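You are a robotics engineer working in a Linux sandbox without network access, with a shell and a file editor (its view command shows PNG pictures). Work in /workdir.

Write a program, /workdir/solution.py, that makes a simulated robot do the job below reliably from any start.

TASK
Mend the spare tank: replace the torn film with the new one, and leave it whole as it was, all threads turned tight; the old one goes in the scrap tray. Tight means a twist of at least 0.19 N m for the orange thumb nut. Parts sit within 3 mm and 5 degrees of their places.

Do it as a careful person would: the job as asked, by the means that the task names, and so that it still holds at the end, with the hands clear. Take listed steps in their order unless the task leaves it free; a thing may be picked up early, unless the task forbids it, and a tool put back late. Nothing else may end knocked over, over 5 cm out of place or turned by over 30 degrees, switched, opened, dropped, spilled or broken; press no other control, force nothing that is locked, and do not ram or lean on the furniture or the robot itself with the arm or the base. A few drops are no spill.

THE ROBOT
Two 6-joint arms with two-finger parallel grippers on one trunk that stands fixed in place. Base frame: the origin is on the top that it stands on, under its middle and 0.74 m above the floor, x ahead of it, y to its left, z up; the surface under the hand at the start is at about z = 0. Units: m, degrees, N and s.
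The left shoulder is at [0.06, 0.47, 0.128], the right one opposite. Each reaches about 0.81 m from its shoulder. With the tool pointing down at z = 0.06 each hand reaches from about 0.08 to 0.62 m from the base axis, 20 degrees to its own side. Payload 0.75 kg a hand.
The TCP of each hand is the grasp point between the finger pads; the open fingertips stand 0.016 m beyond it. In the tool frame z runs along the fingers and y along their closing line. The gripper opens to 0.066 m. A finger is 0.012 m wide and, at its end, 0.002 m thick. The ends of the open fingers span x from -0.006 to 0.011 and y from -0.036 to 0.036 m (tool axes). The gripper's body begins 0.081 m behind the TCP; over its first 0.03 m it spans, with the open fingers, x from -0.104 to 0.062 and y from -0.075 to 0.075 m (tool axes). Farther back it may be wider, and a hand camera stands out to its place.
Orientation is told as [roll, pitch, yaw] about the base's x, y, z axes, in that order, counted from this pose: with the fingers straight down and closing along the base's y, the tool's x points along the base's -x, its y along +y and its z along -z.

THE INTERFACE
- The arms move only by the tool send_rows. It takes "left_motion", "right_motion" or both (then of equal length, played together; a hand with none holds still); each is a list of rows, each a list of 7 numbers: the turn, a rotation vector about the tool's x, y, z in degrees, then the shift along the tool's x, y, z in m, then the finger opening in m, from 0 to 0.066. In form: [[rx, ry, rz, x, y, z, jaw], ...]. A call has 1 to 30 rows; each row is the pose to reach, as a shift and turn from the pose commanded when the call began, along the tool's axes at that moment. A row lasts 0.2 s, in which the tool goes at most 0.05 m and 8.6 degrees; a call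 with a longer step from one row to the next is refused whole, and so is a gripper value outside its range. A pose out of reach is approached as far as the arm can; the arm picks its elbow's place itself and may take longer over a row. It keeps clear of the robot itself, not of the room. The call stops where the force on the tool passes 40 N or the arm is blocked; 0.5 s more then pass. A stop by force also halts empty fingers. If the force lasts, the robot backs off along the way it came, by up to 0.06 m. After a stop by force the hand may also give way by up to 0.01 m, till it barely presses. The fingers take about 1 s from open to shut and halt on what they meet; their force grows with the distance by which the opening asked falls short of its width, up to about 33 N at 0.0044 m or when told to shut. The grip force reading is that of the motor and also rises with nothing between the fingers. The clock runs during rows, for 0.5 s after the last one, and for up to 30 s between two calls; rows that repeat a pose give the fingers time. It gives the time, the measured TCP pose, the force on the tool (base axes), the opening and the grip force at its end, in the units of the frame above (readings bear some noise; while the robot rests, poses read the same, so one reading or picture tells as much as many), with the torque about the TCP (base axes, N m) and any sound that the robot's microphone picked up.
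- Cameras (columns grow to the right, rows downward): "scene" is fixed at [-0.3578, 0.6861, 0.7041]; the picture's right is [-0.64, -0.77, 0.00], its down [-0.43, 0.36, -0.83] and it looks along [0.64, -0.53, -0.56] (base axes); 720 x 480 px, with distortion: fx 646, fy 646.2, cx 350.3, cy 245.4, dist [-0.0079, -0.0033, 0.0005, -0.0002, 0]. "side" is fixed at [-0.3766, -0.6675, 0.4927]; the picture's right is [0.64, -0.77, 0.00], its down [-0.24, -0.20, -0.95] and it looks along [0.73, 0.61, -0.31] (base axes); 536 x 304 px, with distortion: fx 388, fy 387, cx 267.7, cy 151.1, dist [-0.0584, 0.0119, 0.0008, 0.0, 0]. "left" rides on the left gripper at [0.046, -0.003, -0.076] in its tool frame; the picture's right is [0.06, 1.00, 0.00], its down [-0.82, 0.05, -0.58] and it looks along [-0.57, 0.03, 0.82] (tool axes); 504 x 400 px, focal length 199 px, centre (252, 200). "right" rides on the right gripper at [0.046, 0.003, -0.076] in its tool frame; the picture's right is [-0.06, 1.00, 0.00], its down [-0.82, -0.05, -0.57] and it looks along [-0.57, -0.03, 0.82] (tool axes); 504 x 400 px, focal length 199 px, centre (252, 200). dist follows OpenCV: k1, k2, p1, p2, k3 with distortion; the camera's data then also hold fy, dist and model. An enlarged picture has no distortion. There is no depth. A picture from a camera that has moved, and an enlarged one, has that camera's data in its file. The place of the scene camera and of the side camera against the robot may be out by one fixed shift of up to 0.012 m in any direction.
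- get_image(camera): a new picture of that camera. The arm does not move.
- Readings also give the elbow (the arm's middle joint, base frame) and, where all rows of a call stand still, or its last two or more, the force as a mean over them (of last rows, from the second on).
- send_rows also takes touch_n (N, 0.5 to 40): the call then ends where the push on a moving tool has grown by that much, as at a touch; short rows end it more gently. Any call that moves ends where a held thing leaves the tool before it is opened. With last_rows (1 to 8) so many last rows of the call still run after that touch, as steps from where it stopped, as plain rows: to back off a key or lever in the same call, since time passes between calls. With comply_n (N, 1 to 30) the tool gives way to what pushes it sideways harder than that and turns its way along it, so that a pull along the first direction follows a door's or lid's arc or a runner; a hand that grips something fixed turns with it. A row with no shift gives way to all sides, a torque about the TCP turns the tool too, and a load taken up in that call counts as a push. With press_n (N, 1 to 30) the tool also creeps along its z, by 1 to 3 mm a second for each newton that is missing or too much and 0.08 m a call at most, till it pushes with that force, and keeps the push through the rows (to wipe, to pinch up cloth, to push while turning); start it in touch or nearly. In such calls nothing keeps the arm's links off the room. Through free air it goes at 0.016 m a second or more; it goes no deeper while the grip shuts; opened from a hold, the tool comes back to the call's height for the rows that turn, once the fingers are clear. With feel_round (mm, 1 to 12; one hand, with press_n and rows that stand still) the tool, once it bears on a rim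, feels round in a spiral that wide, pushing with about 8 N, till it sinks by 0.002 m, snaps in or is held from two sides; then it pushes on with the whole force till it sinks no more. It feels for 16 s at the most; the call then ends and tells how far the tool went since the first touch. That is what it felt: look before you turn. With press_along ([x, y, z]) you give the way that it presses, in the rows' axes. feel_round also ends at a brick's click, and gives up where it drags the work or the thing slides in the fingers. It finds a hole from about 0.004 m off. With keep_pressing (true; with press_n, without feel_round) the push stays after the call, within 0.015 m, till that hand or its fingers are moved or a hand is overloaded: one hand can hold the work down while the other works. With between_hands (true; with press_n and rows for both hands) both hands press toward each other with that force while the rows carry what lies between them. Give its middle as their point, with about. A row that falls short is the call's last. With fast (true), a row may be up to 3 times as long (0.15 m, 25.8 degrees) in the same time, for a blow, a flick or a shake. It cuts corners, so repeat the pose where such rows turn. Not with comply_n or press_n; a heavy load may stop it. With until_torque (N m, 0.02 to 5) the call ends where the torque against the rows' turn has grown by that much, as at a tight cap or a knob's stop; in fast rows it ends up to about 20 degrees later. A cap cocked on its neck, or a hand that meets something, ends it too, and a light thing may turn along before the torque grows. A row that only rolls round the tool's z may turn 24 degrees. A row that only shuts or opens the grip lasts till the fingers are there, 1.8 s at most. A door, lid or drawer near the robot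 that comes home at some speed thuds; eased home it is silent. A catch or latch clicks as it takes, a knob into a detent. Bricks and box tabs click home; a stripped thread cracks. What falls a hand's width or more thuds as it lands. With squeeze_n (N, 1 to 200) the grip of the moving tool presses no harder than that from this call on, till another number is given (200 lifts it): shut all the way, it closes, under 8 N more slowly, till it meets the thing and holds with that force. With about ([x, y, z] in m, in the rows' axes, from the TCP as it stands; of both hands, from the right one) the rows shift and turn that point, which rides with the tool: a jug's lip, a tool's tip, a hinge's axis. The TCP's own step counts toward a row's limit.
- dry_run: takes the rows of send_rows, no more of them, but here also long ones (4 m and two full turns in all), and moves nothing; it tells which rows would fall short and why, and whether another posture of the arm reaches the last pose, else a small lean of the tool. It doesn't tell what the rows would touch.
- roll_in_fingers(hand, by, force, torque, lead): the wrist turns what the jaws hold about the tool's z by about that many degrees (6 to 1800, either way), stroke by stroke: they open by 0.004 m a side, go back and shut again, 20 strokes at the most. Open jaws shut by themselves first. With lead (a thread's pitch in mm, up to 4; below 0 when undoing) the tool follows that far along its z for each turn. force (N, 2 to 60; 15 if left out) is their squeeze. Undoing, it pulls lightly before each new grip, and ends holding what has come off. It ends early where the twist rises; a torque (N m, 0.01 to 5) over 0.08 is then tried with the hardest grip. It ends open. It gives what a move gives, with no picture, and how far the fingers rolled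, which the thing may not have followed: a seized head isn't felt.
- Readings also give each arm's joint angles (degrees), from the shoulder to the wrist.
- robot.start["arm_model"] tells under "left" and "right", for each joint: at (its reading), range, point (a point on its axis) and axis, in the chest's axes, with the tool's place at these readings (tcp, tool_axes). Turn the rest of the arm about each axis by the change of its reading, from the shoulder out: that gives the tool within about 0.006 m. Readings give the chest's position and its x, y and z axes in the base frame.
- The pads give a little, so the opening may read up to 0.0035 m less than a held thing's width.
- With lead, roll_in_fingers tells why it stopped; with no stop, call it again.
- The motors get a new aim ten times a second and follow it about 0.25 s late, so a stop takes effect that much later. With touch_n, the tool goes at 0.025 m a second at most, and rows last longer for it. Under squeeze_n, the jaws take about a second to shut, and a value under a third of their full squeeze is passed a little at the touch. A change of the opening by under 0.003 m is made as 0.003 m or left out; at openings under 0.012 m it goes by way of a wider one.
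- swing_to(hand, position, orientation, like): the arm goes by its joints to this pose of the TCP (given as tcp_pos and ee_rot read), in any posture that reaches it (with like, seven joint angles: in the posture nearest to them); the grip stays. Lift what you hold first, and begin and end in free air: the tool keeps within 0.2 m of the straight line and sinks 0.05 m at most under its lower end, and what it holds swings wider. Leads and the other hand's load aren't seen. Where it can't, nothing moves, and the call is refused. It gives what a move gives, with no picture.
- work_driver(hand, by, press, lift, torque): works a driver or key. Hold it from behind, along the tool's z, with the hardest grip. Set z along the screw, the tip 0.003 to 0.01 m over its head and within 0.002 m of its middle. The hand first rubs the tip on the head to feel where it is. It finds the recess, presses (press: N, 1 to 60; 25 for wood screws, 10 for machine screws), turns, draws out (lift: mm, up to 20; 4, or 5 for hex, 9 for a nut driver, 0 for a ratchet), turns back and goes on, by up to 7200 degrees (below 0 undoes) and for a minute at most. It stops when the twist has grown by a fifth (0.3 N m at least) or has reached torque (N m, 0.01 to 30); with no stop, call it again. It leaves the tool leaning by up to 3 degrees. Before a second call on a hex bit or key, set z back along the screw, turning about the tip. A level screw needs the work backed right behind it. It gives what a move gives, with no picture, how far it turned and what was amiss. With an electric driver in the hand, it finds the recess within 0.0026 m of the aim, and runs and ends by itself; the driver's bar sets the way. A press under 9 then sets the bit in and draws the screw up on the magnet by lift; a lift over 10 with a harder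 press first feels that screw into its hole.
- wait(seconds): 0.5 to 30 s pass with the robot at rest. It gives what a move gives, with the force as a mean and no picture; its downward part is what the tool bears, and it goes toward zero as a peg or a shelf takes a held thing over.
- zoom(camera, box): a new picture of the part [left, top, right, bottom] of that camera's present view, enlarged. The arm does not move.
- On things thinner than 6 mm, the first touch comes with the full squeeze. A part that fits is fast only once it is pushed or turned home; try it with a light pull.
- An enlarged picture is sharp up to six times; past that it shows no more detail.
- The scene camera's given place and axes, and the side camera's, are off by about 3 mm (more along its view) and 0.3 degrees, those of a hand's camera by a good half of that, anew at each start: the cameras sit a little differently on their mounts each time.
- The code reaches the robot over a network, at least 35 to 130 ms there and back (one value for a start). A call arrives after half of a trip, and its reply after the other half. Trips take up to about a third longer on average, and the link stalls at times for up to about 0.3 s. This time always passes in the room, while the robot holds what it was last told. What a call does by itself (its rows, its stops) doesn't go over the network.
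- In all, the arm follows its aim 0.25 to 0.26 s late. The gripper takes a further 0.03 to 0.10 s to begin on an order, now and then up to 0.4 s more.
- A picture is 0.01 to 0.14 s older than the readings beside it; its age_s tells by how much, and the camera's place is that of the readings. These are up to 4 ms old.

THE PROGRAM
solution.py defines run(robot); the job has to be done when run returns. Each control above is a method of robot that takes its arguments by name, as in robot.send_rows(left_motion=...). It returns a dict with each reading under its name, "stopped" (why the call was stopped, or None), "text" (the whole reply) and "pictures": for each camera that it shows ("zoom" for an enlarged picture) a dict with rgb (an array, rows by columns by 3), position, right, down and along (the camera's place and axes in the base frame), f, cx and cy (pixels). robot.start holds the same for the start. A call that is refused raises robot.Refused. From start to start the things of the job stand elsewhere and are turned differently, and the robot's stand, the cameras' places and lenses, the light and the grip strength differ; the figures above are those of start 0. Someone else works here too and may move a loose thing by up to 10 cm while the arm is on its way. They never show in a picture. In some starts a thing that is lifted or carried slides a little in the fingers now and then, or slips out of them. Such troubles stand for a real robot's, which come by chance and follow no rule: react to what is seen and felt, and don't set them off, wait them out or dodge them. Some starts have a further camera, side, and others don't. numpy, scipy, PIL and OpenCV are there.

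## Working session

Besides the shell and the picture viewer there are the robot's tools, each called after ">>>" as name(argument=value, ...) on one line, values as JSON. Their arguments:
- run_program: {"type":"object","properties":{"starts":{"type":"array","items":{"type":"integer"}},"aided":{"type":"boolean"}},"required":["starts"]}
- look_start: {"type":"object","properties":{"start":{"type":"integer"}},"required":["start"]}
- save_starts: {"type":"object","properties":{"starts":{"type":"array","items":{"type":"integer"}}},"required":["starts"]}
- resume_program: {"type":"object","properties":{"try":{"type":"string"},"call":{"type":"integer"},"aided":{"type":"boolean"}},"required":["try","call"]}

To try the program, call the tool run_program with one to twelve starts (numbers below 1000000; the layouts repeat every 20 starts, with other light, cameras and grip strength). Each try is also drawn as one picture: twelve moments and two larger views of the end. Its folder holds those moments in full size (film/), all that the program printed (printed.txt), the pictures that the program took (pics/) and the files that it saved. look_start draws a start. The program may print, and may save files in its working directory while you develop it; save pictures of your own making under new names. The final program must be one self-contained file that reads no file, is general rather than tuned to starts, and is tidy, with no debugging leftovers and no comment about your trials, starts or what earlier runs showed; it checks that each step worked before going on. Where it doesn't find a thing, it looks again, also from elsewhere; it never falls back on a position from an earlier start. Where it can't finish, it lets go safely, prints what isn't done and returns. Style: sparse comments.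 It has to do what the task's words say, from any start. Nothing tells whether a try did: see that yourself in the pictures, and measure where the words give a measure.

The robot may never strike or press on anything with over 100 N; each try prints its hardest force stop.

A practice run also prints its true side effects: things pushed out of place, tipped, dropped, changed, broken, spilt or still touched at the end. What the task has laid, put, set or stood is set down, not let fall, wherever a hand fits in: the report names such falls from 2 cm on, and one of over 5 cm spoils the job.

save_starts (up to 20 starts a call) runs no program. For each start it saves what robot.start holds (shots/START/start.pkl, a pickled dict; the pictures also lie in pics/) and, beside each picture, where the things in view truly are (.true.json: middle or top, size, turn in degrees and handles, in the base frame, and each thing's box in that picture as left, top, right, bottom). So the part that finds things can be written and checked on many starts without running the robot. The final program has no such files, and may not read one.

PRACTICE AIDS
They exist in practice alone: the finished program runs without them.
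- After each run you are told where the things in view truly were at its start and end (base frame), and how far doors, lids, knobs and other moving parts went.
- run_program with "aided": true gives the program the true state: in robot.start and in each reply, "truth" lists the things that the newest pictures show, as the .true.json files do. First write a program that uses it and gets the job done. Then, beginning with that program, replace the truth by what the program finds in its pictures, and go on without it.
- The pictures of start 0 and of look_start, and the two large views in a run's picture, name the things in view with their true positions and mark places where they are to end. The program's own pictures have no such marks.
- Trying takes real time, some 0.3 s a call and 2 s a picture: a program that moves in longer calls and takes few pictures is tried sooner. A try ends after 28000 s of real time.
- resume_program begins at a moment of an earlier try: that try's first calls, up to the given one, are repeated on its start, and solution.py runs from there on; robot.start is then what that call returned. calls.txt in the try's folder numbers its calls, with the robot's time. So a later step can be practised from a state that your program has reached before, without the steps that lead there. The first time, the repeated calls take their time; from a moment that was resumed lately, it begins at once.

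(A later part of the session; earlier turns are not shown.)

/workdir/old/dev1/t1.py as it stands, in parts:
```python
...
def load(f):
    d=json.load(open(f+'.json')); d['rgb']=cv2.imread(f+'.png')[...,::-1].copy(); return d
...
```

```bash
cd /workdir; sed -n 1300,1769p solution.py
```

```text
        super().__init__(robot)
        self.missed, self.blocked, self.reserved = [], [], []

    def on_studs(self, part):
        at = apply(inv(self.plate.T) @ part.T, holes(part))
        apart = np.linalg.norm(at[:, None, :2] - STUDS[:, :2], axis=2).min(1)
        return apart.max() < 0.004 and at[:, 2].min() < STUD_TOP - 0.001

    def strain(self, arm, part, tool):
        """How awkward a pose of the hand on a thing is: 0 with ample room, infinite where it cannot be."""
        margin = min(0.04, self.room.ease(arm, [tool, hover(tool)]))
        if margin < 0:
            return np.inf
        near = [(p.shape, inv(p.T) @ tool) for p in self.others(part) if norm((p.T - tool)[:3, 3]) < 0.3]
        body = min(shape.gap(apply(T, BODY)) for shape, T in near + [(GROUND, tool)])
        if body < 0.006:
            return np.inf
        fingers = min((shape.gap(apply(T, blades(GRIPS[part.shape].jaw))) for shape, T in near), default=1)
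        misses = sum(norm((T - tool)[:3, 3]) < 0.015 and abs(T[:3, 1] @ tool[:3, 1]) > 0.93 for T in self.missed)
        return ((1 - min(margin / 0.04, body / 0.018)) ** 2 + ramp(fingers, 0.004, 0) + 2.5 * abs(tool[2, 1])
                + CRAMPED * (misses + (fingers < 0.0005)))

    def best_goal(self, arm, part, hold, goals):
        def cost(tool):
            return self.strain(arm, part, tool) - 0.5 * arm.spare(tool) + abs(arm.swing(part.T @ hold, tool)) / 4000

        return min(((cost(goal @ hold), goal) for goal in goals), key=SCORE)

    def easiest(self, part, goals, arms):
        """The easiest way to take a thing to one of the goals: its strain, the arm and the hold."""
        return min(((self.strain(arm, part, part.T @ hold) + self.best_goal(arm, part, hold, goals)[0], arm, hold)
                    for arm, hold in product(arms, GRIPS[part.shape].holds)), key=SCORE)

    def places(self, part):
        """Free places near the tank, the nearest to the thing first; it looks round for more as long as it is asked."""
        taken = [(p.shape, p.T) for p in self.others(part)]
        taken += [(KEEP_CLEAR, self.stops.T), *self.blocked, *self.reserved]
        for _ in chain([None], self.lookouts(part.T)):
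            for margin in (0.035, 0.022):
                # The gasket, which is wider, is laid on the rim.
                points = self.room.places(GASKET if part.shape is RIM else part.shape, taken, margin)
                points = points[np.linalg.norm(points - self.stops.T[:3, 3], axis=1) < 0.42]
                for point in points[np.argsort(np.linalg.norm(points - part.T[:3, 3], axis=1))][::3]:
                    yield pose(point, self.stops.T[:3, :3])

    def handy(self, part, T, arms):
        """Whether one of the arms could well fetch the thing from a pose."""
        ways = regrips(Part(part.name, part.shape, T))
        least = min(tilt_of(rest) for _, rest in ways)
        return any(self.strain(arm, part, T @ hold) < (0.2 if least else 0.01)
                   for arm in arms for hold, rest in ways if tilt_of(rest) < least + 5)

    def place_for(self, part, arms):
        for place in self.places(part):
            if self.handy(part, place, arms):
                return place
        raise Failure(f'there is no room for the {part.name}')

    def place_in_hand(self, arm, part, hold, rest, arms):
        """A free place where the arm can set the thing down with this hold, and one of the arms can fetch it."""
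        for place in self.places(part):
            goals = [place @ flat(0, 0, 0, yaw) @ rest for yaw in range(0, 360, 45 if part.shape is NUT else 180)]
            goals = [T for T in goals if self.strain(arm, part, T @ hold) < 0.2 and self.handy(part, T, arms)]
            if goals:
                return self.best_goal(arm, part, hold, goals)[1]
        raise Failure(f'there is no room for the {part.name}')


class Hands(Planner):
    """Takes, carries and places things."""

    def lower(self, arm, goal, slack=0.003):
        """Go down feeling the way; tells whether the tool came within `slack` of the goal's height."""
        touch, left = 5, arm.T[2, 3] - goal[2, 3]
        for _ in range(5):
            stopped = arm.move(goal, step=0.004, touch_n=touch)
            self.check(arm, None)
            before, left = left, arm.T[2, 3] - goal[2, 3]
            stuck = before - left < 0.0007
            if left < (0.003 if stopped else 0.001) or stuck and (left < slack or touch > 5):
                break
            # The joints' friction can feel like a light touch.
            touch = 12 if stuck else touch
        return left < slack

    def close_in(self, arm, part, hold):
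        """Bring the open fingers to just above a hold on a thing, looking again on the way."""
        self.use(arm)
        self.travel(arm, hover(part.T @ hold), GRIPS[part.shape].jaw)
        self.disturb()
        for _ in range(4):
            if part in self.loose:
                part.loosen((8, 8, 0, 0, 0, 3))
            if not (self.sight(arm, part, least=0.52) if part in self.loose else self.sight(arm, *self.tank)):
                raise Failure(f'the {part.name} is not where it was')
            near = part.T @ hold @ pose((0, 0, -0.026))
            if arm.miss(near) < 0.0015:
                break
            self.check(arm, arm.settle(near, 0.001, step=0.015))

    def approach(self, arm, part, hold):
        try:
            self.close_in(arm, part, hold)
            if not self.lower(arm, part.T @ hold):
                raise Failure(f'the fingers do not get round the {part.name}')
        except Failure:
            self.missed.append(part.T @ hold)
            raise
        if arm.miss(part.T @ hold) > 0.0012:
            arm.move(part.T @ hold)

    def slide(self, arm, height):
        """Move the held part along the studs to a height; the thick rim jams unless it is levelled on the way."""
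        part = arm.held
        stride, touch = 0.008 if part is self.rim else 0.06, 8
        at = inv(self.plate.T) @ part.T
        line = flat(*at[:2, 3], 0, yaw_of(at)) if part.shape is NUT else flat(0, 0, 0, 180 * round(yaw_of(at) / 180))
        passed = [arm.T[2, 3]]
        for _ in range(12):
            z = np.clip(height, part.T[2, 3] - stride, part.T[2, 3] + stride)
            if arm.move(self.plate.T @ raised(line, z) @ inv(arm.hold), step=0.003, touch_n=touch):
                stride, touch = min(stride, 0.015), min(touch + 3, 20)
            self.check(arm, None)
            self.disturb()
            self.sight(arm, part, *self.tank)
            if abs(part.T[2, 3] - height) < 0.003:
                return
            passed.append(arm.T[2, 3])
            if len(passed) > 3 and abs(passed[-1] - passed[-4]) < 0.002:
                break
        raise Failure(f'the {part.name} sticks on the studs')

    def detach(self, part):
        if part in self.tank:
            self.tank.remove(part)
            self.loose.append(part)

    def take(self, arm, part, hold):
        arm.grip(0.0)
        if abs(arm.opening - GRIPS[part.shape].width) > 0.003:
            self.missed.append(arm.T)
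            raise Failure(f'the fingers missed the {part.name}')
        # The shut fingers square and centre what they hold.
        error = inv(arm.T) @ part.T @ hold
        arm.held, arm.hold = part, pose(error[:3, 3] * (1, 0, 1), rotmat(rotvec(error[:3, :3]) * (1, 1, 0))) @ inv(hold)
        self.detach(part)
        if self.on_studs(part):
            self.slide(arm, STUD_TOP + 0.009)
        else:
            self.check(arm, arm.move(raised(arm.T, 0.02), step=0.004))
            self.sight(arm, part)

    def release(self, arm):
        part, arm.held = arm.held, None
        arm.grip(GRIPS[part.shape].jaw)
        self.check(arm, arm.move(raised(arm.T, 0.035), step=0.012))

    def set_down(self, arm, base, goal):
        part = arm.held
        if base is not self.table:
            self.travel(arm, raised(hover(base.T @ goal @ inv(arm.hold)), 0.02) @ flat(0.05, 0))
            base.loosen((8, 8, 0, 0, 0, 3))
            if not self.sight(arm, base, least=0.42):
                self.find(base)
            goal = flat(*base.T[:2, 3], 0, yaw_of(base.T)) @ goal
        self.travel(arm, hover(goal @ inv(arm.hold)))
        self.sight(arm, part)
        tool = goal @ inv(arm.hold)
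        # The readings of a leaning hand are less sure.
        doubt = 0.015 * norm(tool[:2, 2])
        self.check(arm, arm.settle(raised(tool, 0.012 + doubt), 0.002, step=0.015))
        if not self.lower(arm, raised(tool, -0.003 - doubt), 0.008 + 2 * doubt):
            raise Failure(f'something is in the way of the {part.name}')
        self.release(arm)
        part.set(goal, LYING)
        if tilt_of(tool @ pose(rotation=DOWN)) > 15 or toppled(part):
            self.find(part)
        elif not self.sight(arm, part):
            raise Failure(f'the {part.name} is not where it was set down')

    def drag(self, nut):
        """Draw a nut out of a tight spot with the shut fingertips on its top."""
        points = apply(nut.T, NUT.edges[:, :3])
        upper = points[points[:, 2] > nut.lowest() + 0.003]
        peak = (*apply(nut.T, KNOB)[:2], points[:, 2].max())
        tops = [down(*peak, yaw) @ pose(rotation=turn(y=lean)) @ pose((0, 0, -0.016))
                for lean, yaw in product((0, 25, -25, 45), range(0, 360, 30))]
        strain, arm, top = min(((self.strain(arm, nut, top) + norm(top[:2, 2]), arm, top)
                                for arm, top in product(self.arms, tops)), key=SCORE)
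        if np.isinf(strain):
            raise Failure('a nut is out of reach')

        def cost(shift):
            gaps = [min(0.012, *(p.shape.gap(apply(inv(p.T), upper + shift * share)) for p in self.others(nut)))
                    for share in (0.2, 0.5, 1.0)]
            return 0.005 * self.strain(arm, nut, pose(shift) @ top) - sum(gaps)

        shift = pose(min((turn(z=angle) @ (0.035, 0, 0) for angle in range(0, 360, 20)), key=cost))
        hold = inv(nut.T) @ top
        self.close_in(arm, nut, hold)
        arm.grip(0.0)
        arm.move(raised(nut.T @ hold, 0.008))
        self.lower(arm, raised(nut.T @ hold, -0.007))
        pressed = raised(arm.T, -0.005)
        arm.follow([pressed] + arm.between(pressed, shift @ pressed, 0.004), free=False)
        self.rise(arm)
        self.find(nut)

    def relay(self, part, arms):
        """Move a thing that lies badly to a place from which one of the arms can go on with it."""
        ways = [(self.strain(arm, part, part.T @ hold), arm, hold, rest)
                for arm in self.arms for hold, rest in regrips(part)]
        strain, arm, hold, rest = min(ways, key=lambda way: way[0] + tilt_of(way[3]) / 75)
        if part.shape is NUT and strain >= CRAMPED:
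            return self.drag(part)
        if np.isinf(strain):
            raise Failure(f'the {part.name} is out of reach')
        goal = self.place_in_hand(arm, part, hold, rest, arms)
        self.approach(arm, part, hold)
        self.take(arm, part, hold)
        self.set_down(arm, self.table, goal)

    def carry(self, part, base, goal, put, arms):
        def goals():
            return [base.T @ goal @ flat(0, 0, 0, yaw) for yaw in SYMMETRY.get(part.shape, [0])]

        for _ in range(6):
            strain, arm, hold = (np.inf, None, None) if toppled(part) else self.easiest(part, goals(), arms)
            if strain < (CRAMPED if part.shape is NUT and not self.on_studs(part) else np.inf):
                break
            self.relay(part, arms)
        else:
            raise Failure(f'the {part.name} cannot be brought to lie well')
        if part.shape is NUT and self.on_studs(part):
            hold = self.unscrew(arm, part)
        else:
            self.approach(arm, part, hold)
        self.take(arm, part, hold)
        put(arm, base, inv(base.T) @ self.best_goal(arm, part, inv(arm.hold), goals())[1])

    def bring(self, part, base, goal, put, arms=None):
        """Take a thing to a pose on a base, or with no pose to a free place, and fetch it again if it gets away."""
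        arms = arms or self.arms
        for _ in range(12):
            place = self.place_for(part, arms[:1]) if goal is None else goal
            try:
                return self.carry(part, base, place, put, arms)
            except Failure as trouble:
                print(f'Trying again: {trouble}.')
            if goal is None and any(arm.held and arm.opening > EMPTY for arm in self.arms):
                self.blocked.append((part.shape, place))
            for arm in self.arms:
                self.let_go(arm)
            self.recover(part)
        raise Failure(f'the {part.name} keeps getting away')

    def let_go(self, arm):
        """Empty the hand: what it still holds goes to a free place, or else straight down until it rests."""
        part = arm.held
        if part and arm.opening > EMPTY and not self.on_studs(part):
            rest = pose(rotation=part.T[:3, :3]) if toppled(part) else np.eye(4)
            rest = raised(rest, -Part(part.name, part.shape, rest).lowest())
            with suppress(Failure):
                self.set_down(arm, self.table, self.place_in_hand(arm, part, inv(arm.hold), rest, [arm]))
        still_held, arm.held = arm.held and arm.opening > EMPTY, None
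        if still_held:
            self.lower(arm, raised(arm.T, -part.lowest() - 0.003))
        if arm.jaw < 0.02:
            arm.grip(max(0.028, arm.opening + 0.012))
        self.rise(arm)

    def recover(self, part):
        if part in self.tank:
            arm = self.nearest(part.T)
            self.ready.clear()
            self.use(arm)
            if self.sight(arm, part):
                return
            self.detach(part)
        self.find(part)

    def look_past(self, arm, tool):
        """Look at the tank from above a pose, where the frame in the hand hides less of it."""
        for inward in (0.03 * np.sign(arm.hold[1, 3]), 0):
            above = tool @ flat(0.04, inward, -0.05)
            if self.room.ease(arm, [above], (arm.held.shape, arm.hold)) > 0.02 and self.room.route(arm, above):
                self.travel(arm, above)
                self.sight(arm, *self.tank)
                return

    def slip_on(self, arm, plate, goal):
        """Bring the held part's holes over their studs and let it down to the goal, a pose on the plate."""
        part = arm.held
        within, box = (0.0004, CLOSE_UP) if part.shape is NUT else (0.0007, None)

        def tool(z):
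            return plate.T @ raised(goal, z - goal[2, 3]) @ inv(arm.hold)

        def offsets():
            self.sight(arm, part, *self.tank, box=box)
            return apply(part.T, holes(part)) - apply(plate.T @ goal, holes(part))

        def is_on():
            self.lower(arm, tool(NUT_FREE - 0.001))
            return offsets()[:, 2].max() + goal[2, 3] < STUD_TOP - 0.004

        for radius in (0.0008, 0.0012, 0.0018, 0.0025):
            if part.shape is not NUT:
                self.look_past(arm, tool(STUD_TOP))
            self.travel(arm, tool(STUD_TOP + 0.02) @ flat(-0.03, 0))
            self.check(arm, arm.settle(tool(STUD_TOP + 0.012) @ flat(-0.025, 0), 0.002))
            self.disturb()
            if not self.sight(arm, part, *self.tank):
                self.ready.clear()
                raise Failure(f'the {part.name} and the studs are not seen together')
            self.sight(arm, part, *self.tank, box=box)
            for _ in range(5):
                self.check(arm, arm.settle(tool(STUD_TOP + 0.005), 0.0004, step=0.012))
                if np.abs(offsets()[:, :2]).max() < within:
                    break
            if is_on():
                break
            angles = np.linspace(0, 4 * np.pi, 24)
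            radii = radius * np.sin(angles / 4) ** 2
            pressed = tool(STUD_TOP - 0.004)
            arm.follow([flat(r * np.cos(a), r * np.sin(a)) @ pressed for r, a in zip(radii, angles)], free=False)
            if is_on():
                break
        else:
            raise Failure(f'the {part.name} does not go over the studs')
        if part.shape is not NUT:
            self.slide(arm, goal[2, 3] + 0.001)
            self.lower(arm, tool(goal[2, 3] - 0.001))
        self.release(arm)
        part.set(plate.T @ goal, (0.7, 0.7, 2, 1, 1, 0.4))
        seen = self.sight(arm, part, *self.tank)
        heights = apply(part.T, holes(part))[:, 2] - goal[2, 3]
        if not seen or np.abs(heights).max() > 0.003:
            raise Failure(f'the {part.name} is not seated')
        self.loose.remove(part)
        self.tank.append(part)
        part.set(flat(*part.T[:2, 3], goal[2, 3], yaw_of(part.T)), SEATED)

    def strokes(self, arm, nut):
        """The lowest yaw and the width of the widest clear turn of the hand on a nut."""
        yaws = arm.heading(nut.T) + np.arange(-160, 161, 5)
        gaps = self.room.clearance([down(*nut.T[:2, 3], 0.054, yaw) for yaw in yaws])
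        for least in (0.012, 0.008, 0.005, 0.002):
            clear = np.flatnonzero(gaps > least)
            run = max(np.split(clear, np.flatnonzero(np.diff(clear) > 1) + 1), key=len)
            width = min(240, 5 * (len(run) - 1))
            if width >= 80:
                return yaws[run].mean() - width / 2, width
        raise Failure('there is no room to turn a nut')

    def gauge(self, arm, nut):
        """The height of a nut on its stud."""
        nut.loosen((0.3, 0.3, 2, 0, 0, 0))
        if not self.sight(arm, nut, box=CLOSE_UP):
            raise Failure('the nut is not on its stud')
        return nut.T[2, 3]

    def unscrew(self, arm, nut):
        """Turn a nut until its thread is free; gives the hold in which the open fingers then stand round it."""
        low, width = self.strokes(arm, nut)
        nut.T = flat(*nut.T[:3, 3])
        hold = down(0, 0, 0.019, low)
        self.approach(arm, nut, hold)
        height = 0.0
        for _ in range(5):
            turns = 1000 * (NUT_FREE - nut.T[2, 3]) + 1.0
            for _ in range(int(np.ceil(turns * 360 / (width - 12)))):
                self.check(arm, arm.spin(nut.T @ hold, [(width, 0.0), (-width, 0.034)]))
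                nut.T[2, 3] = min(NUT_FREE, nut.T[2, 3] + (width - 12) / 360e3)
            before, height = height, self.gauge(arm, nut)
            if height > NUT_FREE - (0.002 if height - before < 0.0004 else 0.0005):
                return hold
        raise Failure('a nut does not come loose')

    def tighten(self, arm, start):
        """Turn a snug nut on in small steps; tells whether it bore a twist well above what counts as tight."""
        self.check(arm, arm.spin(start, [(-2, 0.0)]))
        twists = []
        for _ in range(17):
            self.check(arm, arm.send([(flat(0, 0, 0, 4), 0.0)] * 2))
            twists.append(arm.torque)
            if len(twists) > 1 and np.mean(twists[-2:]) > 0.34:
                break
        arm.grip(0.034)
        return np.convolve(twists, (0.5, 0.5)).max() > 0.3

    def screw_on(self, arm, plate, goal):
        nut = arm.held
        self.slip_on(arm, plate, goal)
        low, width = self.strokes(arm, nut)
        nut.T = flat(*nut.T[:3, 3])
        hold = down(0, 0, 0.019, low + width)

        def go_back():
            by = -arm.swing(nut.T @ hold, arm.T)
            self.check(arm, arm.spin(nut.T @ flat(0, 0, 0, -by) @ hold, [(by, 0.034)]))
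            return by

        self.approach(arm, nut, hold)
        for stroke in range(int(14 * 360 / width)):
            pace = 9 if nut.T[2, 3] < NUT_HOME + 0.0004 + width / 360e3 else 23.5
            snug = arm.spin(nut.T @ hold, [(-width, 0.0)], pace, until_torque=0.13)
            nut.T[2, 3] = max(NUT_HOME, nut.T[2, 3] - max(0, go_back() - 12) / 360e3)
            if snug or stroke % 4 == 3:
                self.gauge(arm, nut)
            if snug and nut.T[2, 3] < NUT_HOME + 0.0015:
                if self.tighten(arm, nut.T @ hold):
                    return self.rise(arm)
                go_back()
        raise Failure('a nut does not get tight')


# ---------------------------------------------------------------- the job


class Job(Hands):
    def steps(self):
        return [('finding the parts', self.prepare),
                ('taking the nuts off', self.nuts_off),
                ('taking the rim off', lambda: self.bring(self.rim, self.table, None, self.set_down)),
                ('taking the gasket off', lambda: self.bring(self.gasket, self.rim, flat(0, 0, 0.02), self.set_down)),
                ('scrapping the torn film', lambda: self.bring(self.old, self.tray, flat(0, 0, 0.004), self.set_down)),
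                ('laying the new film', lambda: self.stack(self.new, 0.008)),
                ('putting the gasket back', lambda: self.stack(self.gasket, 0.012)),
                ('putting the rim back', lambda: self.stack(self.rim, 0.015)),
                ('tightening the nuts', self.nuts_on),
                ('clearing the hands', self.clear)]

    def prepare(self):
        self.survey()
        self.find(self.tray)
        self.find(self.new)

    def nuts_off(self):
        self.reserved.append((GASKET, self.place_for(self.rim, self.arms[:1])))
        for nut in sorted(self.nuts, key=lambda nut: self.nearest(nut.T).sign):
            self.bring(nut, self.table, None, self.set_down, [self.nearest(nut.T)])
        self.reserved.clear()

    def stack(self, layer, height):
        self.bring(layer, self.plate, flat(0, 0, height), self.slip_on)

    def nuts_on(self):
        for nut, (x, y, _) in sorted(zip(self.nuts, STUDS), key=lambda pair: -pair[1][1]):
            self.bring(nut, self.plate, flat(x, y, NUT_FREE), self.screw_on, [self.nearest(self.plate.T @ flat(x, y))])

    def clear(self):
        for arm in self.arms:
            self.park(arm)


def run(robot):
    job = Job(robot)
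    steps = job.steps()
    for done, (name, step) in enumerate(steps):
        try:
            step()
        except Exception as trouble:
            for action, arm in product((job.let_go, job.park), job.arms):
                with suppress(Failure, robot.Refused):
                    action(arm)
            print(f'Stopped: {trouble}. Not done: {", ".join(name for name, _ in steps[done:])}.')
            return
    print('The tank is mended and the torn film lies in the scrap tray.')
```

```bash
cd /workdir; cat dev/pic.py; grep -n "get_image\|zoom" runs/031_start400/calls.txt | awk '{print $1,$2,$3,$4,$5,$6}' | head -50; awk '$0 ~ / 5[0-9][0-9]\.|6[0-9][0-9]\./' runs/031_start400/calls.txt | cut -c1-140 | head -5; sed -n 1,5p runs/031_start400/calls.txt | cut -c1-200
```

```text
import sys,pickle,glob,cv2,numpy as np
d=glob.glob('/workdir/runs/%s*'%sys.argv[1])[0]
log,start=pickle.load(open(d+'/log.pkl','rb'))
ims=[]
for n in sys.argv[2:]:
    name,kw,o=log[int(n)-1]
    for c,p in o['pictures'].items():
        im=cv2.imdecode(p['rgb'],1)[...,::-1].copy(); k=min(600/im.shape[1],476/im.shape[0]); im=cv2.resize(im,None,fx=k,fy=k); im=cv2.copyMakeBorder(im,0,476-im.shape[0],0,600-im.shape[1],0)
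        cv2.putText(im,n+c,(5,468),0,.7,(0,255,255),2); ims.append(im)
n=min(3,len(ims)); ims+=[ims[0]*0]*(-len(ims)%n)
cv2.imwrite('/tmp/a.jpg',np.vstack([np.hstack(ims[k:k+n]) for k in range(0,len(ims),n)]))
3:3 4.8 s zoom  
6:6 10.3 s zoom  
7:7 10.4 s get_image  
8:8 10.6 s get_image  
10:10 13.6 s get_image  
11:11 15.9 s get_image  
13:13 17.7 s get_image  
14:14 19.2 s get_image  
15:15 21.6 s get_image  
16:16 21.8 s get_image  
17:17 21.9 s get_image  
18:18 22.1 s get_image  
21:21 30.4 s get_image  
22:22 32.8 s get_image  
24:24 34.6 s get_image  
25:25 36.3 s get_image  
27:27 39.5 s get_image  
29:29 46.7 s get_image  
32:32 52.6 s get_image  
35:35 58.4 s get_image  
37:37 63.2 s get_image  
40:40 70.6 s get_image  
42:42 75.8 s get_image  
43:43 76.3 s get_image  
44:44 76.4 s get_image  
45:45 76.5 s get_image  
46:46 76.7 s get_image  
49:49 85.8 s get_image  
51:51 90.8 s get_image  
54:54 94.9 s get_image  
67:67 162.1 s zoom  
70:70 166.6 s get_image  
72:72 168.4 s get_image  
75:75 173.2 s get_image  
80:80 180.5 s get_image  
83:83 186.2 s get_image  
86:86 189.9 s get_image  
99:99 257.3 s zoom  
102:102 261.8 s get_image  
104:104 263.7 s get_image  
107:107 267.4 s get_image  
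112:112 274.9 s get_image  
117:117 288.7 s get_image  
120:120 292.7 s get_image  
133:133 361.0 s zoom  
136:136 365.0 s get_image  
139:139 369.3 s get_image  
146:146 379.1 s get_image  
149:149 383.5 s get_image  
154:154 389.6 s get_image  
196 500.2 s send_rows
197 501.4 s send_rows
198 502.8 s send_rows
199 504.6 s send_rows
200 504.7 s get_image
1 2.0 s send_rows
2 4.5 s send_rows
3 4.8 s zoom
4 7.1 s send_rows
5 10.2 s send_rows
```

```bash
cd /workdir; sed -n 225,300p runs/031_start400/calls.txt | paste - - - - | cut -c1-160; ls runs/031_start400/pics/*.png | xargs -n1 basename | awk -F_ '$1>=235 && $1<=300' | tr '\n' ' '; ls runs/031_start400/pics/*.png | xargs -n1 basename | awk -F_ '$1<=60' | tr '\n' ' '; cat runs/031_start400/pics/011_left.json
```

```text
225 545.1 s send_rows	226 545.2 s get_image	227 547.4 s send_rows	228 550.6 s send_rows
229 550.7 s get_image	230 552.7 s send_rows	231 554.0 s send_rows	232 555.7 s send_rows
233 557.2 s send_rows	234 558.9 s send_rows	235 560.7 s send_rows	236 560.8 s get_image
237 563.1 s send_rows	238 566.7 s send_rows	239 566.8 s get_image	240 569.1 s send_rows
241 570.4 s send_rows	242 571.6 s send_rows	243 572.8 s send_rows	244 573.0 s get_image
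245 574.7 s send_rows	246 574.8 s get_image	247 577.4 s send_rows	248 578.7 s send_rows
249 579.9 s send_rows	250 581.3 s send_rows	251 585.7 s send_rows	252 585.8 s get_image
253 587.8 s send_rows	254 591.6 s send_rows	255 591.7 s get_image	256 594.0 s send_rows
257 594.2 s get_image	258 596.0 s send_rows	259 597.8 s send_rows	260 599.0 s send_rows
261 600.4 s send_rows	262 602.2 s send_rows	263 602.4 s get_image	264 607.5 s send_rows
265 607.6 s get_image	266 609.7 s send_rows	267 611.0 s send_rows	268 612.2 s send_rows
269 612.3 s get_image	270 615.1 s send_rows	271 616.3 s send_rows	272 621.2 s send_rows
273 621.3 s get_image	274 622.9 s send_rows	275 626.9 s send_rows	276 627.0 s get_image
277 630.1 s send_rows	278 630.2 s get_image	279 637.6 s send_rows	280 638.6 s send_rows
281 638.7 s get_image	282 645.9 s send_rows	283 646.0 s get_image	284 650.4 s send_rows
285 650.5 s get_image	286 651.2 s get_image	287 651.3 s get_image	288 651.4 s get_image
289 651.6 s get_image	290 661.2 s send_rows	291 666.6 s send_rows	292 668.0 s send_rows
293 669.3 s send_rows	294 670.6 s send_rows	295 672.0 s send_rows	296 673.2 s send_rows
297 674.8 s send_rows	298 677.1 s send_rows	299 677.2 s get_image	300 681.4 s send_rows
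240_left.png 242_left.png 244_left.png 246_left.png 248_left.png 250_left.png 252_left.png 257_left.png 258_left.png 261_left.png 263_left.png 267_left.png 270_left.png 277_left.png 281_left.png 286_left.png 288_left.png 294_left.png 297_left.png 299_left.png 000_left.png 000_right.png 000_scene.png 000_side.png 003_zoom.png 007_zoom.png 008_scene.png 009_side.png 011_left.png 012_left.png 015_left.png 016_left.png 017_scene.png 018_side.png 019_left.png 020_right.png 024_right.png 025_right.png 028_right.png 029_right.png 032_right.png 035_right.png 039_right.png 043_right.png 045_right.png 049_left.png 052_left.png 053_scene.png 054_side.png 055_left.png 056_right.png 060_right.png {"position": [0.1991, 0.1193, 0.2721], "right": [-0.0575, 0.9983, 0.0078], "down": [0.8198, 0.0427, 0.5709], "along": [0.5697, 0.0392, -0.8209], "f": 199.1, "cx": 252.0, "cy": 200.0, "age_s": 0.042}
```

```bash
cd /workdir; sed -n 1,470p solution.py
```

```text
"""Mend the spare tank: nuts off, rim and gasket aside, torn film to scrap, then rebuild with the new film."""
from collections import namedtuple
from contextlib import suppress
from itertools import chain, islice, product
from operator import itemgetter

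import cv2
import numpy as np
from scipy.linalg import block_diag
from scipy.spatial.transform import Rotation

# ---------------------------------------------------------------- poses

DOWN = np.diag([-1.0, 1.0, -1.0])
SCORE = itemgetter(0)


def pose(position=(0, 0, 0), rotation=np.eye(3)):
    T = np.eye(4)
    T[:3, :3] = rotation
    T[:3, 3] = position
    return T


def turn(x=0.0, y=0.0, z=0.0):
    return Rotation.from_euler('xyz', [x, y, z], degrees=True).as_matrix()


def flat(x, y, z=0.0, yaw=0.0):
    return pose((x, y, z), turn(z=yaw))


def inv(T):
    return pose(-T[:3, :3].T @ T[:3, 3], T[:3, :3].T)


def about(point, rotation):
    return pose(point) @ pose(rotation=rotation) @ pose(np.negative(point))


def apply(T, points):
    return np.asarray(points, float) @ T[:3, :3].T + T[:3, 3]


def rotvec(R):
    return Rotation.from_matrix(R).as_rotvec(degrees=True)


def rotmat(v):
    return Rotation.from_rotvec(v, degrees=True).as_matrix()


def yaw_of(T):
    return float(np.degrees(np.arctan2(T[1, 0] - T[0, 1], T[0, 0] + T[1, 1])))


def tilt_of(T):
    return float(np.degrees(np.arccos(np.clip(T[2, 2], -1, 1))))


def tool_yaw(T):
    return yaw_of(T[:3, :3] @ DOWN)


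def down(x, y, z, yaw=0.0):
    return pose((x, y, z), turn(z=yaw) @ DOWN)


def raised(T, by):
    return pose((0, 0, by)) @ T


def wrap(angle, period=360.0):
    return (angle + period / 2) % period - period / 2


def norm(v):
    return float(np.linalg.norm(v))


def unit(v):
    return v / (np.linalg.norm(v, axis=-1, keepdims=True) + 1e-12)


# ---------------------------------------------------------------- pictures

OTHER, ORANGE, RED, YELLOW, GREEN, WHITE, BLACK, GLOSSY, GREY, TABLE, SHEET, STEEL = range(12)


def ramp(x, lo, hi):
    return np.clip((x - lo) / (hi - lo), 0, 1)


def colour_scores(rgb):
    """Membership (0 to 1) of RGB values in each colour class, along a new last axis."""
    shape = rgb.shape[:-1]
    hsv = cv2.cvtColor(rgb.reshape(-1, 1, 3).astype(np.float32), cv2.COLOR_RGB2HSV).reshape(*shape, 3)
    h, s, v = hsv[..., 0], hsv[..., 1], hsv[..., 2]

    def hue(centre, full, none):
        return ramp(np.abs(wrap(h - centre)), none, full)

    out = np.zeros(shape + (STEEL + 1,), np.float32)
    out[..., ORANGE] = hue(22, 9, 15) * ramp(s + 0.1 * ramp(v, 170, 230), 0.3, 0.5) * ramp(v, 45, 70)
    out[..., RED] = hue(-3, 10, 17) * ramp(s, 0.25, 0.45) * ramp(v, 35, 55)
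    out[..., YELLOW] = hue(51, 11, 19) * ramp(s, 0.3, 0.5) * ramp(v, 35, 55)
    out[..., GREEN] = hue(132, 28, 42) * ramp(s, 0.18, 0.35) * ramp(v, 25, 45)
    out[..., WHITE] = ramp(s, 0.3, 0.2) * ramp(v, 70, 105)
    out[..., BLACK] = ramp(np.log(v + 1), 5.2, 4.0) * ramp(s * v, 40, 22)
    out[..., GLOSSY] = 0.3 * out[..., BLACK] + 0.7 * ramp(s, 0.3, 0.15)
    out[..., GREY] = ramp(s, 0.32, 0.22) * ramp(v, 45, 65)
    out[..., TABLE] = hue(210, 16, 28) * ramp(s, 0.15, 0.27) * ramp(v, 40, 60)
    out[..., SHEET] = ramp(s, 0.4, 0.28) * ramp(v, 60, 90)
    # In bright light the red of orange clips, which turns it pale and yellowish.
    r, g, b = np.moveaxis(rgb, -1, 0)
    clipped = ramp(r, 238, 248) * ramp(r - g, 2, 12) * ramp(np.abs(g - b - 85), 35, 22)
    out[..., ORANGE] = np.maximum(out[..., ORANGE], clipped)
    return out


class View:
    """One picture with its camera; `hidden` marks the pixels that the robot's own fingers cover."""

    def __init__(self, picture):
        self.rgb = np.asarray(picture['rgb'])[..., :3].astype(np.float32)
        self.f, self.centre = picture['f'], np.array([picture['cx'], picture['cy']]) - 0.5
        if picture.get('dist') is not None:
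            K = np.array([[self.f, 0, self.centre[0]], [0, picture.get('fy', self.f), self.centre[1]], [0, 0, 1]])
            square = K.copy()
            square[1, 1] = self.f
            self.rgb = cv2.undistort(self.rgb, K, np.array(picture['dist'], float), None, square)
        self.eye = np.array(picture['position'], float)
        self.axes = Rotation.from_matrix([picture['right'], picture['down'], picture['along']]).as_matrix()
        self.size = np.array(self.rgb.shape[1::-1])
        self.hidden = np.zeros(self.rgb.shape[:2], np.uint8)
        self.smooth = cv2.GaussianBlur(self.rgb, (0, 0), 0.6)

    def move(self, motion):
        self.eye, self.axes = apply(motion, self.eye), self.axes @ motion[:3, :3].T

    def project(self, points):
        q = (np.asarray(points, float) - self.eye) @ self.axes.T
        return q[..., :2] / np.maximum(q[..., 2:], 1e-4) * self.f + self.centre

    def depth(self, points):
        return (np.asarray(points, float) - self.eye) @ self.axes[2]

    def rays(self, pixels):
        q = (np.asarray(pixels, float) - self.centre) / self.f
        return q @ self.axes[:2] + self.axes[2]

    def shows(self, pixels, margin=0.0):
        ok = np.all((pixels >= margin) & (pixels <= self.size - 1 - margin), axis=-1)
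        ij = np.clip(np.round(pixels), 0, self.size - 1).astype(int)
        return ok & (self.hidden[ij[..., 1], ij[..., 0]] == 0)

    def sample(self, pixels):
        grid = pixels.reshape(len(pixels), -1, 2).astype(np.float32)
        out = cv2.remap(self.smooth, grid, None, cv2.INTER_LINEAR, borderMode=cv2.BORDER_REPLICATE)
        return out.reshape(pixels.shape[:-1] + (3,))

    def hide(self, shape, T):
        pixels = np.indices(self.hidden.shape).reshape(2, -1)[::-1].T
        hit = np.isfinite(cast(self.eye, self.rays(pixels), [(shape, T)])[0]).reshape(self.hidden.shape)
        self.hidden |= cv2.dilate(np.uint8(hit), np.ones((7, 7), np.uint8))

    def colour_at(self, points, colour):
        """How far each point of a grid shows in that colour; 0 where the point is out of sight."""
        pixels = self.project(points)
        return colour_scores(self.sample(pixels))[..., colour] * (self.shows(pixels) & (self.depth(points) > 0.02))


# ---------------------------------------------------------------- shapes


class Shape:
    """A rigid part made of coloured boxes and upright cylinders (sizes in mm), with points along its edges.

    An edge point holds its place, its direction, the way to the axis of its rounding, a radius and a colour.
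    """

    def __init__(self):
        self.boxes, self.cylinders, self.edges = [], [], np.zeros((0, 11))

    def line(self, a, b, colour, inset=(0, 0, 0), radius=0.0, spacing=0.002):
        n = max(2, int(norm(b - a) / spacing))
        points = a + (b - a) * ((np.arange(n) + 0.5) / n)[:, None]
        self.edges = np.vstack([self.edges, np.c_[points, np.tile([*unit(b - a), *inset, radius, colour], (n, 1))]])

    def box(self, xs, ys, zs, colour, rounding=0.0, spacing=0.002):
        ends = np.sort([xs, ys, zs], axis=1).T / 1000.0
        self.boxes.append([*ends.ravel(), colour])
        for axis, i, j in np.ndindex(3, 2, 2):
            (a, b), inset = ends.copy(), np.zeros(3)
            for other, k in (((axis + 1) % 3, i), ((axis + 2) % 3, j)):
                a[other] = b[other] = ends[k, other]
                inset[other] = (1 - 2 * k) * rounding / 1000
            self.line(a, b, colour, inset, spacing=spacing)
        return self

    def frame(self, outer, inner, zs, colour, spacing=0.002):
        for s in (-1, 1):
            self.box((s * inner[0], s * outer[0]), (-outer[1], outer[1]), zs, colour, spacing=spacing)
            self.box((-inner[0], inner[0]), (s * inner[1], s * outer[1]), zs, colour, spacing=spacing)
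        return self

    def cylinder(self, x, y, r, zs, colour):
        x, y, r, z0, z1 = np.array([x, y, r, *zs]) / 1000.0
        self.cylinders.append([x, y, r, z0, z1, colour])
        a = np.linspace(0, 2 * np.pi, max(24, int(4000 * r)), endpoint=False)
        for z, side in ((z0, -1), (z1, 1)):
            rows = np.broadcast_arrays(x + r * np.cos(a), y + r * np.sin(a), z, -np.sin(a), np.cos(a), *[0] * 5, colour)
            self.edges = np.vstack([self.edges, np.transpose(rows)])
            self.line(np.array([x, y, z0]), np.array([x, y, z1]), colour, radius=side * r, spacing=0.0015)
        return self

    def bounds(self):
        points, radius = self.edges[:, :3], np.abs(self.edges[:, 9:10]) * (1, 1, 0)
        return (points - radius).min(0), (points + radius).max(0)

    def gap(self, points):
        """How near the points come to the shape, in its own axes."""
        outside = [np.maximum(box[:3] - points, points - box[3:6]) for box in self.boxes]
        for x, y, r, z0, z1, _ in self.cylinders:
            radial = np.linalg.norm(points[:, :2] - (x, y), axis=1)
            outside.append(np.c_[radial - r, z0 - points[:, 2], points[:, 2] - z1])
        return np.linalg.norm(np.maximum(outside, 0), axis=-1).min()

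    def cast(self, eye, rays):
        """Depth and colour at which each ray first meets the shape, in the shape's own axes."""
        rays = np.where(np.abs(rays) < 1e-9, 1e-9, rays)
        depths, colours = [], []
        for box in self.boxes:
            a, b = (box[:3] - eye) / rays, (box[3:6] - eye) / rays
            near, far = np.minimum(a, b).max(1), np.maximum(a, b).min(1)
            depths.append(np.where((near < far) & (near > 0), near, np.inf))
            colours.append(box[6])
        for x, y, r, z0, z1, colour in self.cylinders:
            o = eye[:2] - (x, y)
            qa, qb = (rays[:, :2] ** 2).sum(1), rays[:, :2] @ o
            root = np.sqrt(np.maximum(qb ** 2 - qa * (o @ o - r * r), 0))
            a, b = (z0 - eye[2]) / rays[:, 2], (z1 - eye[2]) / rays[:, 2]
            near = np.maximum((-qb - root) / qa, np.minimum(a, b))
            far = np.minimum((-qb + root) / qa, np.maximum(a, b))
            depths.append(np.where((near < far) & (near > 0), near, np.inf))
            colours.append(colour)
        depths = np.array(depths)
        return depths.min(0), np.array(colours, int)[depths.argmin(0)]


class Part:
    """A shape with its pose, and the doubt in that pose (mm and degrees) as a covariance."""

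    def __init__(self, name, shape, T, doubt=(0.01,) * 6):
        self.name, self.shape = name, shape
        self.set(T, doubt)

    def set(self, T, doubt):
        self.T, self.cov = T, np.diag(np.square(doubt, dtype=float))

    def loosen(self, doubt):
        self.cov = self.cov + np.diag(np.square(doubt))

    def lowest(self):
        return apply(self.T, self.shape.edges[:, :3])[:, 2].min()


def cast(eye, rays, bodies):
    """Depth and colour of the first of the (shape, pose) bodies along each ray."""
    depth, colour = np.full(len(rays), np.inf), np.full(len(rays), OTHER)
    for shape, T in bodies:
        d, c = shape.cast(apply(inv(T), eye), rays @ T[:3, :3])
        first = d < depth
        depth[first], colour[first] = d[first], c[first]
    return depth, colour


def outline(view, bodies):
    """Edge points that should show as a change of colour: place, normal, colour inside and outside, and body."""
    rows = np.vstack([np.c_[apply(T, s.edges[:, :3]), s.edges[:, 3:6] @ T[:3, :3].T, s.edges[:, 6:9] @ T[:3, :3].T,
                            s.edges[:, 9:], [i] * len(s.edges)] for i, (s, T) in enumerate(bodies)])
    rows = rows[(view.depth(rows[:, :3]) > 0.02) & view.shows(view.project(rows[:, :3]), 3)]
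    inset, own, owner = rows[:, 6:9], rows[:, 10].astype(int), rows[:, 11].astype(int)
    across, radius = np.cross(rows[:, 3:6], rows[:, :3] - view.eye), rows[:, 9:10]
    sine = np.clip(radius / (np.linalg.norm(across, axis=1, keepdims=True) + 1e-9), -1, 1)
    across = unit(across)
    points = rows[:, :3] + radius * (np.sqrt(1 - sine ** 2) * across + sine * np.cross(rows[:, 3:6], across))
    pixels, depth = view.project(points), view.depth(points)
    along = view.project(points + 1e-4 * rows[:, 3:6]) - pixels
    normals = unit(along[:, ::-1] * (1, -1))
    (da, ca), (db, cb) = (cast(view.eye, view.rays(pixels + s * 0.1 * normals), bodies) for s in (-1, 1))
    slack = 0.001 + depth / view.f
    a_is_own = (ca == own) & (np.abs(da - depth) < slack) & (db > depth - slack)
    b_is_own = (cb == own) & (np.abs(db - depth) < slack) & (da > depth - slack)
    keep = (ca != cb) & (a_is_own | b_is_own) & (np.linalg.norm(along, axis=1) > 0.3e-4 * view.f / depth)
    for s, colour in ((-1, ca), (1, cb)):
        further = cast(view.eye, view.rays((pixels + s * 1.5 * normals)[keep]), bodies)[1]
        keep[keep] = (further == colour[keep]) | ((colour == STEEL) & (own != STEEL))[keep] & (further != own[keep])
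    points += inset - across * (np.sign((across * inset).sum(1)) * np.linalg.norm(inset, axis=1) / 2 ** 0.5)[:, None]
    beyond = np.where(b_is_own, ca, cb)
    # Steel mirrors its surroundings, so its edge is where the colour behind it ends.
    steel = own == STEEL
    normals[b_is_own != steel] *= -1
    inside = np.where(steel, np.where(beyond == OTHER, TABLE, beyond), own)
    outside = np.where(steel | (beyond == STEEL), OTHER, beyond)
    return points[keep], normals[keep], inside[keep], outside[keep], owner[keep]


def find_edges(view, points, normals, inside, outside, reach):
    """Search along each normal for the expected change of colour; gives the pixels found and their quality."""
    pixels = view.project(points)
    steps = np.arange(-reach - 3, reach + 3.01, 0.5)
    line = pixels[:, None] + steps[None, :, None] * normals[:, None]
    side = normals[:, None, ::-1] * (1, -1)
    profile = (view.sample(line) + view.sample(line + side) + view.sample(line - side)) / 3
    scores = colour_scores(profile)
    n = np.arange(len(points))
    own, beyond = scores[n, :, inside], scores[n, :, outside]
    beyond[outside == OTHER] = 1.0
    fall = profile[:, 3:-7] - profile[:, 7:-3]
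    strength = np.linalg.norm(fall, axis=2)
    colours = ramp(np.maximum(own[:, :-10], own[:, 2:-8]) - np.minimum(own[:, 10:], own[:, 8:-2]), 0.05, 0.6)
    colours *= 0.4 + 0.6 * beyond[:, 10:]
    # A glossy black face may show in any shade, a grey lip may border on shadow, and orange pales at a grazing angle.
    glossy = ((inside == GLOSSY) | (outside == GLOSSY))[:, None]
    shadow = (inside == GREY)[:, None] & (fall.sum(2) > 0)
    warm = profile[:, 2:-8, 0] > profile[:, 2:-8, 2]
    paled = (inside == ORANGE)[:, None] & (fall[..., 0] - fall[..., 2] > 8) & warm
    colours = np.maximum(colours, 0.5 * (glossy | shadow | paled)) * view.shows(line[:, 5:-5])
    peak = np.zeros(strength.shape, bool)
    peak[:, 1:-1] = (strength[:, 1:-1] >= strength[:, :-2]) & (strength[:, 1:-1] > strength[:, 2:])
    quality = colours * ramp(strength, 5, 30) * peak
    offsets = steps[5:-5]
    best = np.clip((quality * np.exp(-0.5 * (offsets / reach) ** 2)).argmax(1), 1, len(offsets) - 2)
    a, b, c = strength[n, best - 1], strength[n, best], strength[n, best + 1]
    shift = offsets[best] + 0.5 * np.clip(0.5 * (a - c) / np.minimum(a - 2 * b + c, -1e-6), -0.5, 0.5)
    return pixels + shift[:, None] * normals, quality[n, best]


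def search(view, parts, sought, span, step, yaws=(0.0,)):
    """The level motion, from a grid, that best lays the outline of the sought parts on the picture."""
    points, normals, inside, _, owner = outline(view, [(p.shape, p.T) for p in parts])
    pick = np.flatnonzero(np.array([p in sought for p in parts])[owner] & (inside != TABLE))
    if len(pick) < 6:
        return np.eye(4)
    pick = pick[::1 + len(pick) // 400]
    points, normals, inside = points[pick], normals[pick], inside[pick]
    grid = np.arange(-round(span / step), round(span / step) + 1) * step
    middle = points.mean(0)
    turns = [about(middle, turn(z=yaw)) for yaw in yaws]
    motions = np.array([pose((x, y, 0)) @ T for T in turns for x in grid for y in grid])
    gap = max(1.0, step * view.f / np.median(view.depth(points)))
    maps = cv2.GaussianBlur(colour_scores(view.smooth), (0, 0), gap)
    pixels = view.project(np.einsum('mij,nj->mni', motions[:, :3, :3], points) + motions[:, None, :3, 3])
    a, b = (np.clip(np.round(pixels + s * gap * normals), 0, view.size - 1).astype(int) for s in (-1, 1))
    change = maps[a[..., 1], a[..., 0], inside] - maps[b[..., 1], b[..., 0], inside]
    total = (change * view.shows(pixels) * np.where(inside >= BLACK, 0.3, 1.0)).sum(1)
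    total *= 1 - 0.05 * np.linalg.norm(motions[:, :3, :3] @ middle + motions[:, :3, 3] - middle, axis=1) / span
    return motions[total.argmax()] if total.max() > 0 else np.eye(4)


class Fit:
    """Lays the edges of the parts on pictures from one place, moving each part as far as its doubt allows.

    With an arm, its camera may be off as well. `reaches` are the search distances in mm, round by round;
    `first` gives some parts, or under the arm all that it does not hold, a motion to begin with.
    """

    def __init__(self, views, parts, reaches=(4, 2, 1, 1), arm=None, first=None, edges=outline):
        self.views, self.parts, self.arm = views, list(parts), arm
        self.movers = self.parts + [arm] * bool(arm)
        self.held = [bool(arm) and p is arm.held for p in self.movers]
        self.pivots = np.array([(arm if held else p).T[:3, 3] for p, held in zip(self.movers, self.held)])
        self.x = np.zeros((len(self.movers), 6))
        for i, mover in enumerate(self.movers):
            M = (first or {}).get(mover, np.eye(4))
            self.x[i] = *(apply(M, self.pivots[i]) - self.pivots[i]) * 1000, *rotvec(M[:3, :3])
        self.prior = block_diag(*[np.linalg.inv(p.cov) for p in self.movers])
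        for reach in reaches:
            found = [self.match(view, reach, edges) for view in views]
            for step in range(5):
                self.improve(found, 0.6 ** (step + 1))

    def motion(self, i):
        return pose(self.x[i, :3] / 1000) @ about(self.pivots[i], rotmat(self.x[i, 3:]))

    def apparent(self, i):
        return self.motion(-1) @ self.motion(i) if self.arm and not self.held[i] else self.motion(i)

    def match(self, view, reach, edges):
        motions = [self.apparent(i) for i in range(len(self.parts))]
        points, normals, inside, outside, owner = edges(view, [(p.shape, M @ p.T) for p, M in zip(self.parts, motions)])
        # Edges between two black faces often do not show; a miss there counts half.
        due = 1 - 0.5 * (np.isin(inside, (BLACK, GLOSSY)) & np.isin(outside, (BLACK, GLOSSY)))
        found = []
        for i in np.unique(owner):
            own = owner == i
            scale = view.f / 1000 / np.median(view.depth(points[own]))
            pixels = round(float(np.clip(reach * scale, 2, 60)))
            seen, quality = find_edges(view, points[own], normals[own], inside[own], outside[own], pixels)
            found.append((i, apply(inv(motions[i]), points[own]), normals[own], seen, quality, due[own], pixels, scale))
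        return found

    def improve(self, found, tightness):
        self.H, g = self.prior.copy(), -self.prior @ self.x.ravel()
        self.matched, self.expected = np.zeros((2, len(self.parts)))
        for view, matches in zip(self.views, found):
            for i, points, normals, seen, quality, due, pixels, scale in matches:
                P = apply(self.apparent(i), points)
                now = view.project(P)
                error = ((seen - now) * normals).sum(1)
                lean = (normals * (now - view.centre)).sum(1, keepdims=True) / view.f
                slope = (normals @ view.axes[:2] - lean * view.axes[2]) * (view.f / view.depth(P))[:, None]
                movers = [i] + [len(self.parts)] * (bool(self.arm) and not self.held[i])
                levers = [P - self.pivots[k] - self.x[k, :3] / 1000 for k in movers]
                J = np.hstack([np.c_[slope / 1000, np.radians(np.cross(lever, slope))] for lever in levers])
                noise = max(0.6, 0.12 * scale, pixels * tightness)
                weight = quality * (quality > 0.25) / (1 + (error / noise) ** 2) ** 2 / (2.5 * noise) ** 2
                columns = (6 * np.array(movers)[:, None] + np.arange(6)).ravel()
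                self.H[np.ix_(columns, columns)] += J.T @ (J * weight[:, None])
                g[columns] += J.T @ (weight * error)
                hit = (quality > 0.25) & (np.abs(error) < max(1.0, 0.4 * scale))
                self.matched[i] += hit.sum()
                self.expected[i] += np.maximum(hit, due).sum()
        self.x += np.linalg.solve(self.H, g).reshape(-1, 6)

    def count(self, *parts):
        return sum(self.matched[self.parts.index(p)] for p in parts or self.parts)

    def share(self, *parts):
        """The share of these parts' edges that lie where the pictures show them."""
        return self.count(*parts) / max(1, sum(self.expected[self.parts.index(p)] for p in parts))

    def accept(self):
        back = inv(self.motion(-1)) if self.arm else np.eye(4)
        cov = np.linalg.inv(self.H)
        for i, mover in enumerate(self.movers):
            mover.cov = cov[6 * i:6 * i + 6, 6 * i:6 * i + 6]
            if mover is self.arm:
                mover.correct(back)
            elif self.held[i]:
                self.arm.hold = inv(self.arm.T) @ self.motion(i) @ mover.T
            else:
                mover.T = self.motion(i) @ mover.T
        for view in self.views:
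            view.move(back)


CELL = 0.004


def level_grid(centre, half, z=0.0):
    xs, ys = (c + CELL * np.arange(-round(h / CELL), round(h / CELL) + 1) for c, h in zip(centre, half))
    return np.stack(np.broadcast_arrays(xs[None, :], ys[:, None], z), axis=-1)


def spot(views, bodies, colours, near, within, yaws, keep=3, on_table=False, floor=0.0):
    """The likeliest places of a level group of bodies, by their coloured faces: [(score, pose), ...]."""
    half = 0.025 + max(np.linalg.norm(apply(T, shape.edges[:, :3])[:, :2], axis=1).max() for shape, T in bodies)
    plan, eye = level_grid((0, 0), (half, half)), np.array([0, 0, 10.0])
    depth, colour = (a.reshape(plan.shape[:2]) for a in cast(eye, plan.reshape(-1, 3) - eye, bodies))
    middle, total = (len(plan) - 1) / 2, 0.0
    for c in colours:
        mask = np.float32(colour == c)
        ring = cv2.dilate(mask, np.ones((9, 9))) - cv2.dilate(mask, np.ones((3, 3)))
        kernel = mask / mask.sum() - ring / ring.sum()
        heights = floor + eye[2] * (1 - np.array([1, depth.min()] if on_table else [np.median(depth[colour == c])]))
        image = np.inf
        for grid in (level_grid(near, np.add(within, half), z) for z in heights):
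            shown = [v.colour_at(grid, c) - on_table * v.colour_at(grid, TABLE) for v in views]
```

```bash
cd /workdir; cat > /tmp/mk.py <<'E'
import sys,cv2,numpy as np,glob
d=glob.glob('/workdir/runs/%s*'%sys.argv[1])[0]
ims=[]
for n in sys.argv[2:]:
    im=cv2.imread(d+'/pics/'+n+'.png'); k=min(504/im.shape[1],400/im.shape[0]); im=cv2.resize(im,None,fx=k,fy=k); im=cv2.copyMakeBorder(im,0,400-im.shape[0],0,504-im.shape[1],0)
    cv2.putText(im,n,(5,392),0,.6,(0,255,255),2); ims.append(im)
n=min(3,len(ims)); ims+=[ims[0]*0]*(-len(ims)%n)
cv2.imwrite('/tmp/a.jpg',np.vstack([np.hstack(ims[k:k+n]) for k in range(0,len(ims),n)]))
E
cp /tmp/mk.py dev/mk.py
ls runs/031_start400/pics/*.png | xargs -n1 basename | awk -F_ '$1>=300 && $1<=400' | tr '\n' ' '
python3 - <<'E'
import json,glob
for f in sorted(glob.glob('/workdir/runs/031_start400/pics/*.json')):
    n=int(f.split('/')[-1][:3])
    if 45<=n<=60 or 290<=n<=380:
        j=json.load(open(f)); print(f.split('/')[-1], j.get('position'))
E
```

```text
306_left.png 308_left.png 312_left.png 316_left.png 319_left.png 322_left.png 325_left.png 327_left.png 329_left.png 330_scene.png 331_side.png 332_left.png 333_right.png 343_left.png 345_left.png 347_left.png 353_left.png 356_left.png 358_left.png 360_left.png 362_left.png 363_scene.png 364_side.png 365_left.png 366_right.png 374_left.png 377_left.png 380_left.png 385_left.png 388_left.png 390_left.png 393_left.png 395_left.png 397_left.png 398_scene.png 399_side.png 400_left.png 045_right.json [0.0599, -0.2894, 0.3643]
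049_left.json [0.3077, 0.4215, 0.341]
052_left.json [0.3919, 0.4506, 0.3438]
053_scene.json [-0.4764, -0.8888, 0.8312]
054_side.json [0.3754, -0.8266, 0.6636]
055_left.json [0.3919, 0.4506, 0.3439]
056_right.json [0.1549, -0.3481, 0.306]
060_right.json [0.411, -0.3222, 0.2994]
294_left.json [0.1733, 0.106, 0.1544]
297_left.json [-0.1647, 0.3426, 0.1859]
299_left.json [-0.1649, 0.2936, 0.1652]
306_left.json [-0.166, 0.2907, 0.1636]
308_left.json [0.1945, 0.1471, 0.1655]
312_left.json [0.1972, 0.1487, 0.13]
316_left.json [0.1967, 0.1488, 0.1549]
319_left.json [0.2711, 0.5773, 0.1872]
322_left.json [0.2786, 0.483, 0.3454]
325_left.json [0.4395, 0.5648, 0.346]
327_left.json [0.2889, 0.4532, 0.3486]
329_left.json [0.3692, 0.4785, 0.343]
330_scene.json [-0.4764, -0.8888, 0.8312]
331_side.json [0.3754, -0.8266, 0.6636]
332_left.json [0.3694, 0.4785, 0.3432]
333_right.json [0.1489, -0.3514, 0.3048]
343_left.json [0.4594, 0.4549, 0.2929]
345_left.json [0.4202, 0.4803, 0.1838]
347_left.json [0.4156, 0.4836, 0.1691]
353_left.json [0.4071, 0.4806, 0.1635]
356_left.json [0.2718, 0.5765, 0.1914]
358_left.json [0.2813, 0.4847, 0.3421]
360_left.json [0.3714, 0.4059, 0.3438]
362_left.json [0.2856, 0.361, 0.3461]
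363_scene.json [-0.4764, -0.8888, 0.8312]
364_side.json [0.3754, -0.8266, 0.6636]
365_left.json [0.2855, 0.361, 0.346]
366_right.json [0.1489, -0.3514, 0.3048]
374_left.json [0.3819, 0.3515, 0.2905]
377_left.json [0.4637, 0.4595, 0.1723]
380_left.json [0.4619, 0.4563, 0.1563]
```

```bash
cd /workdir; python3 dev/mk.py 031_start400 049_left 052_left 319_left 322_left 325_left 327_left 329_left 330_scene 331_side
```

```text
(no output)
```

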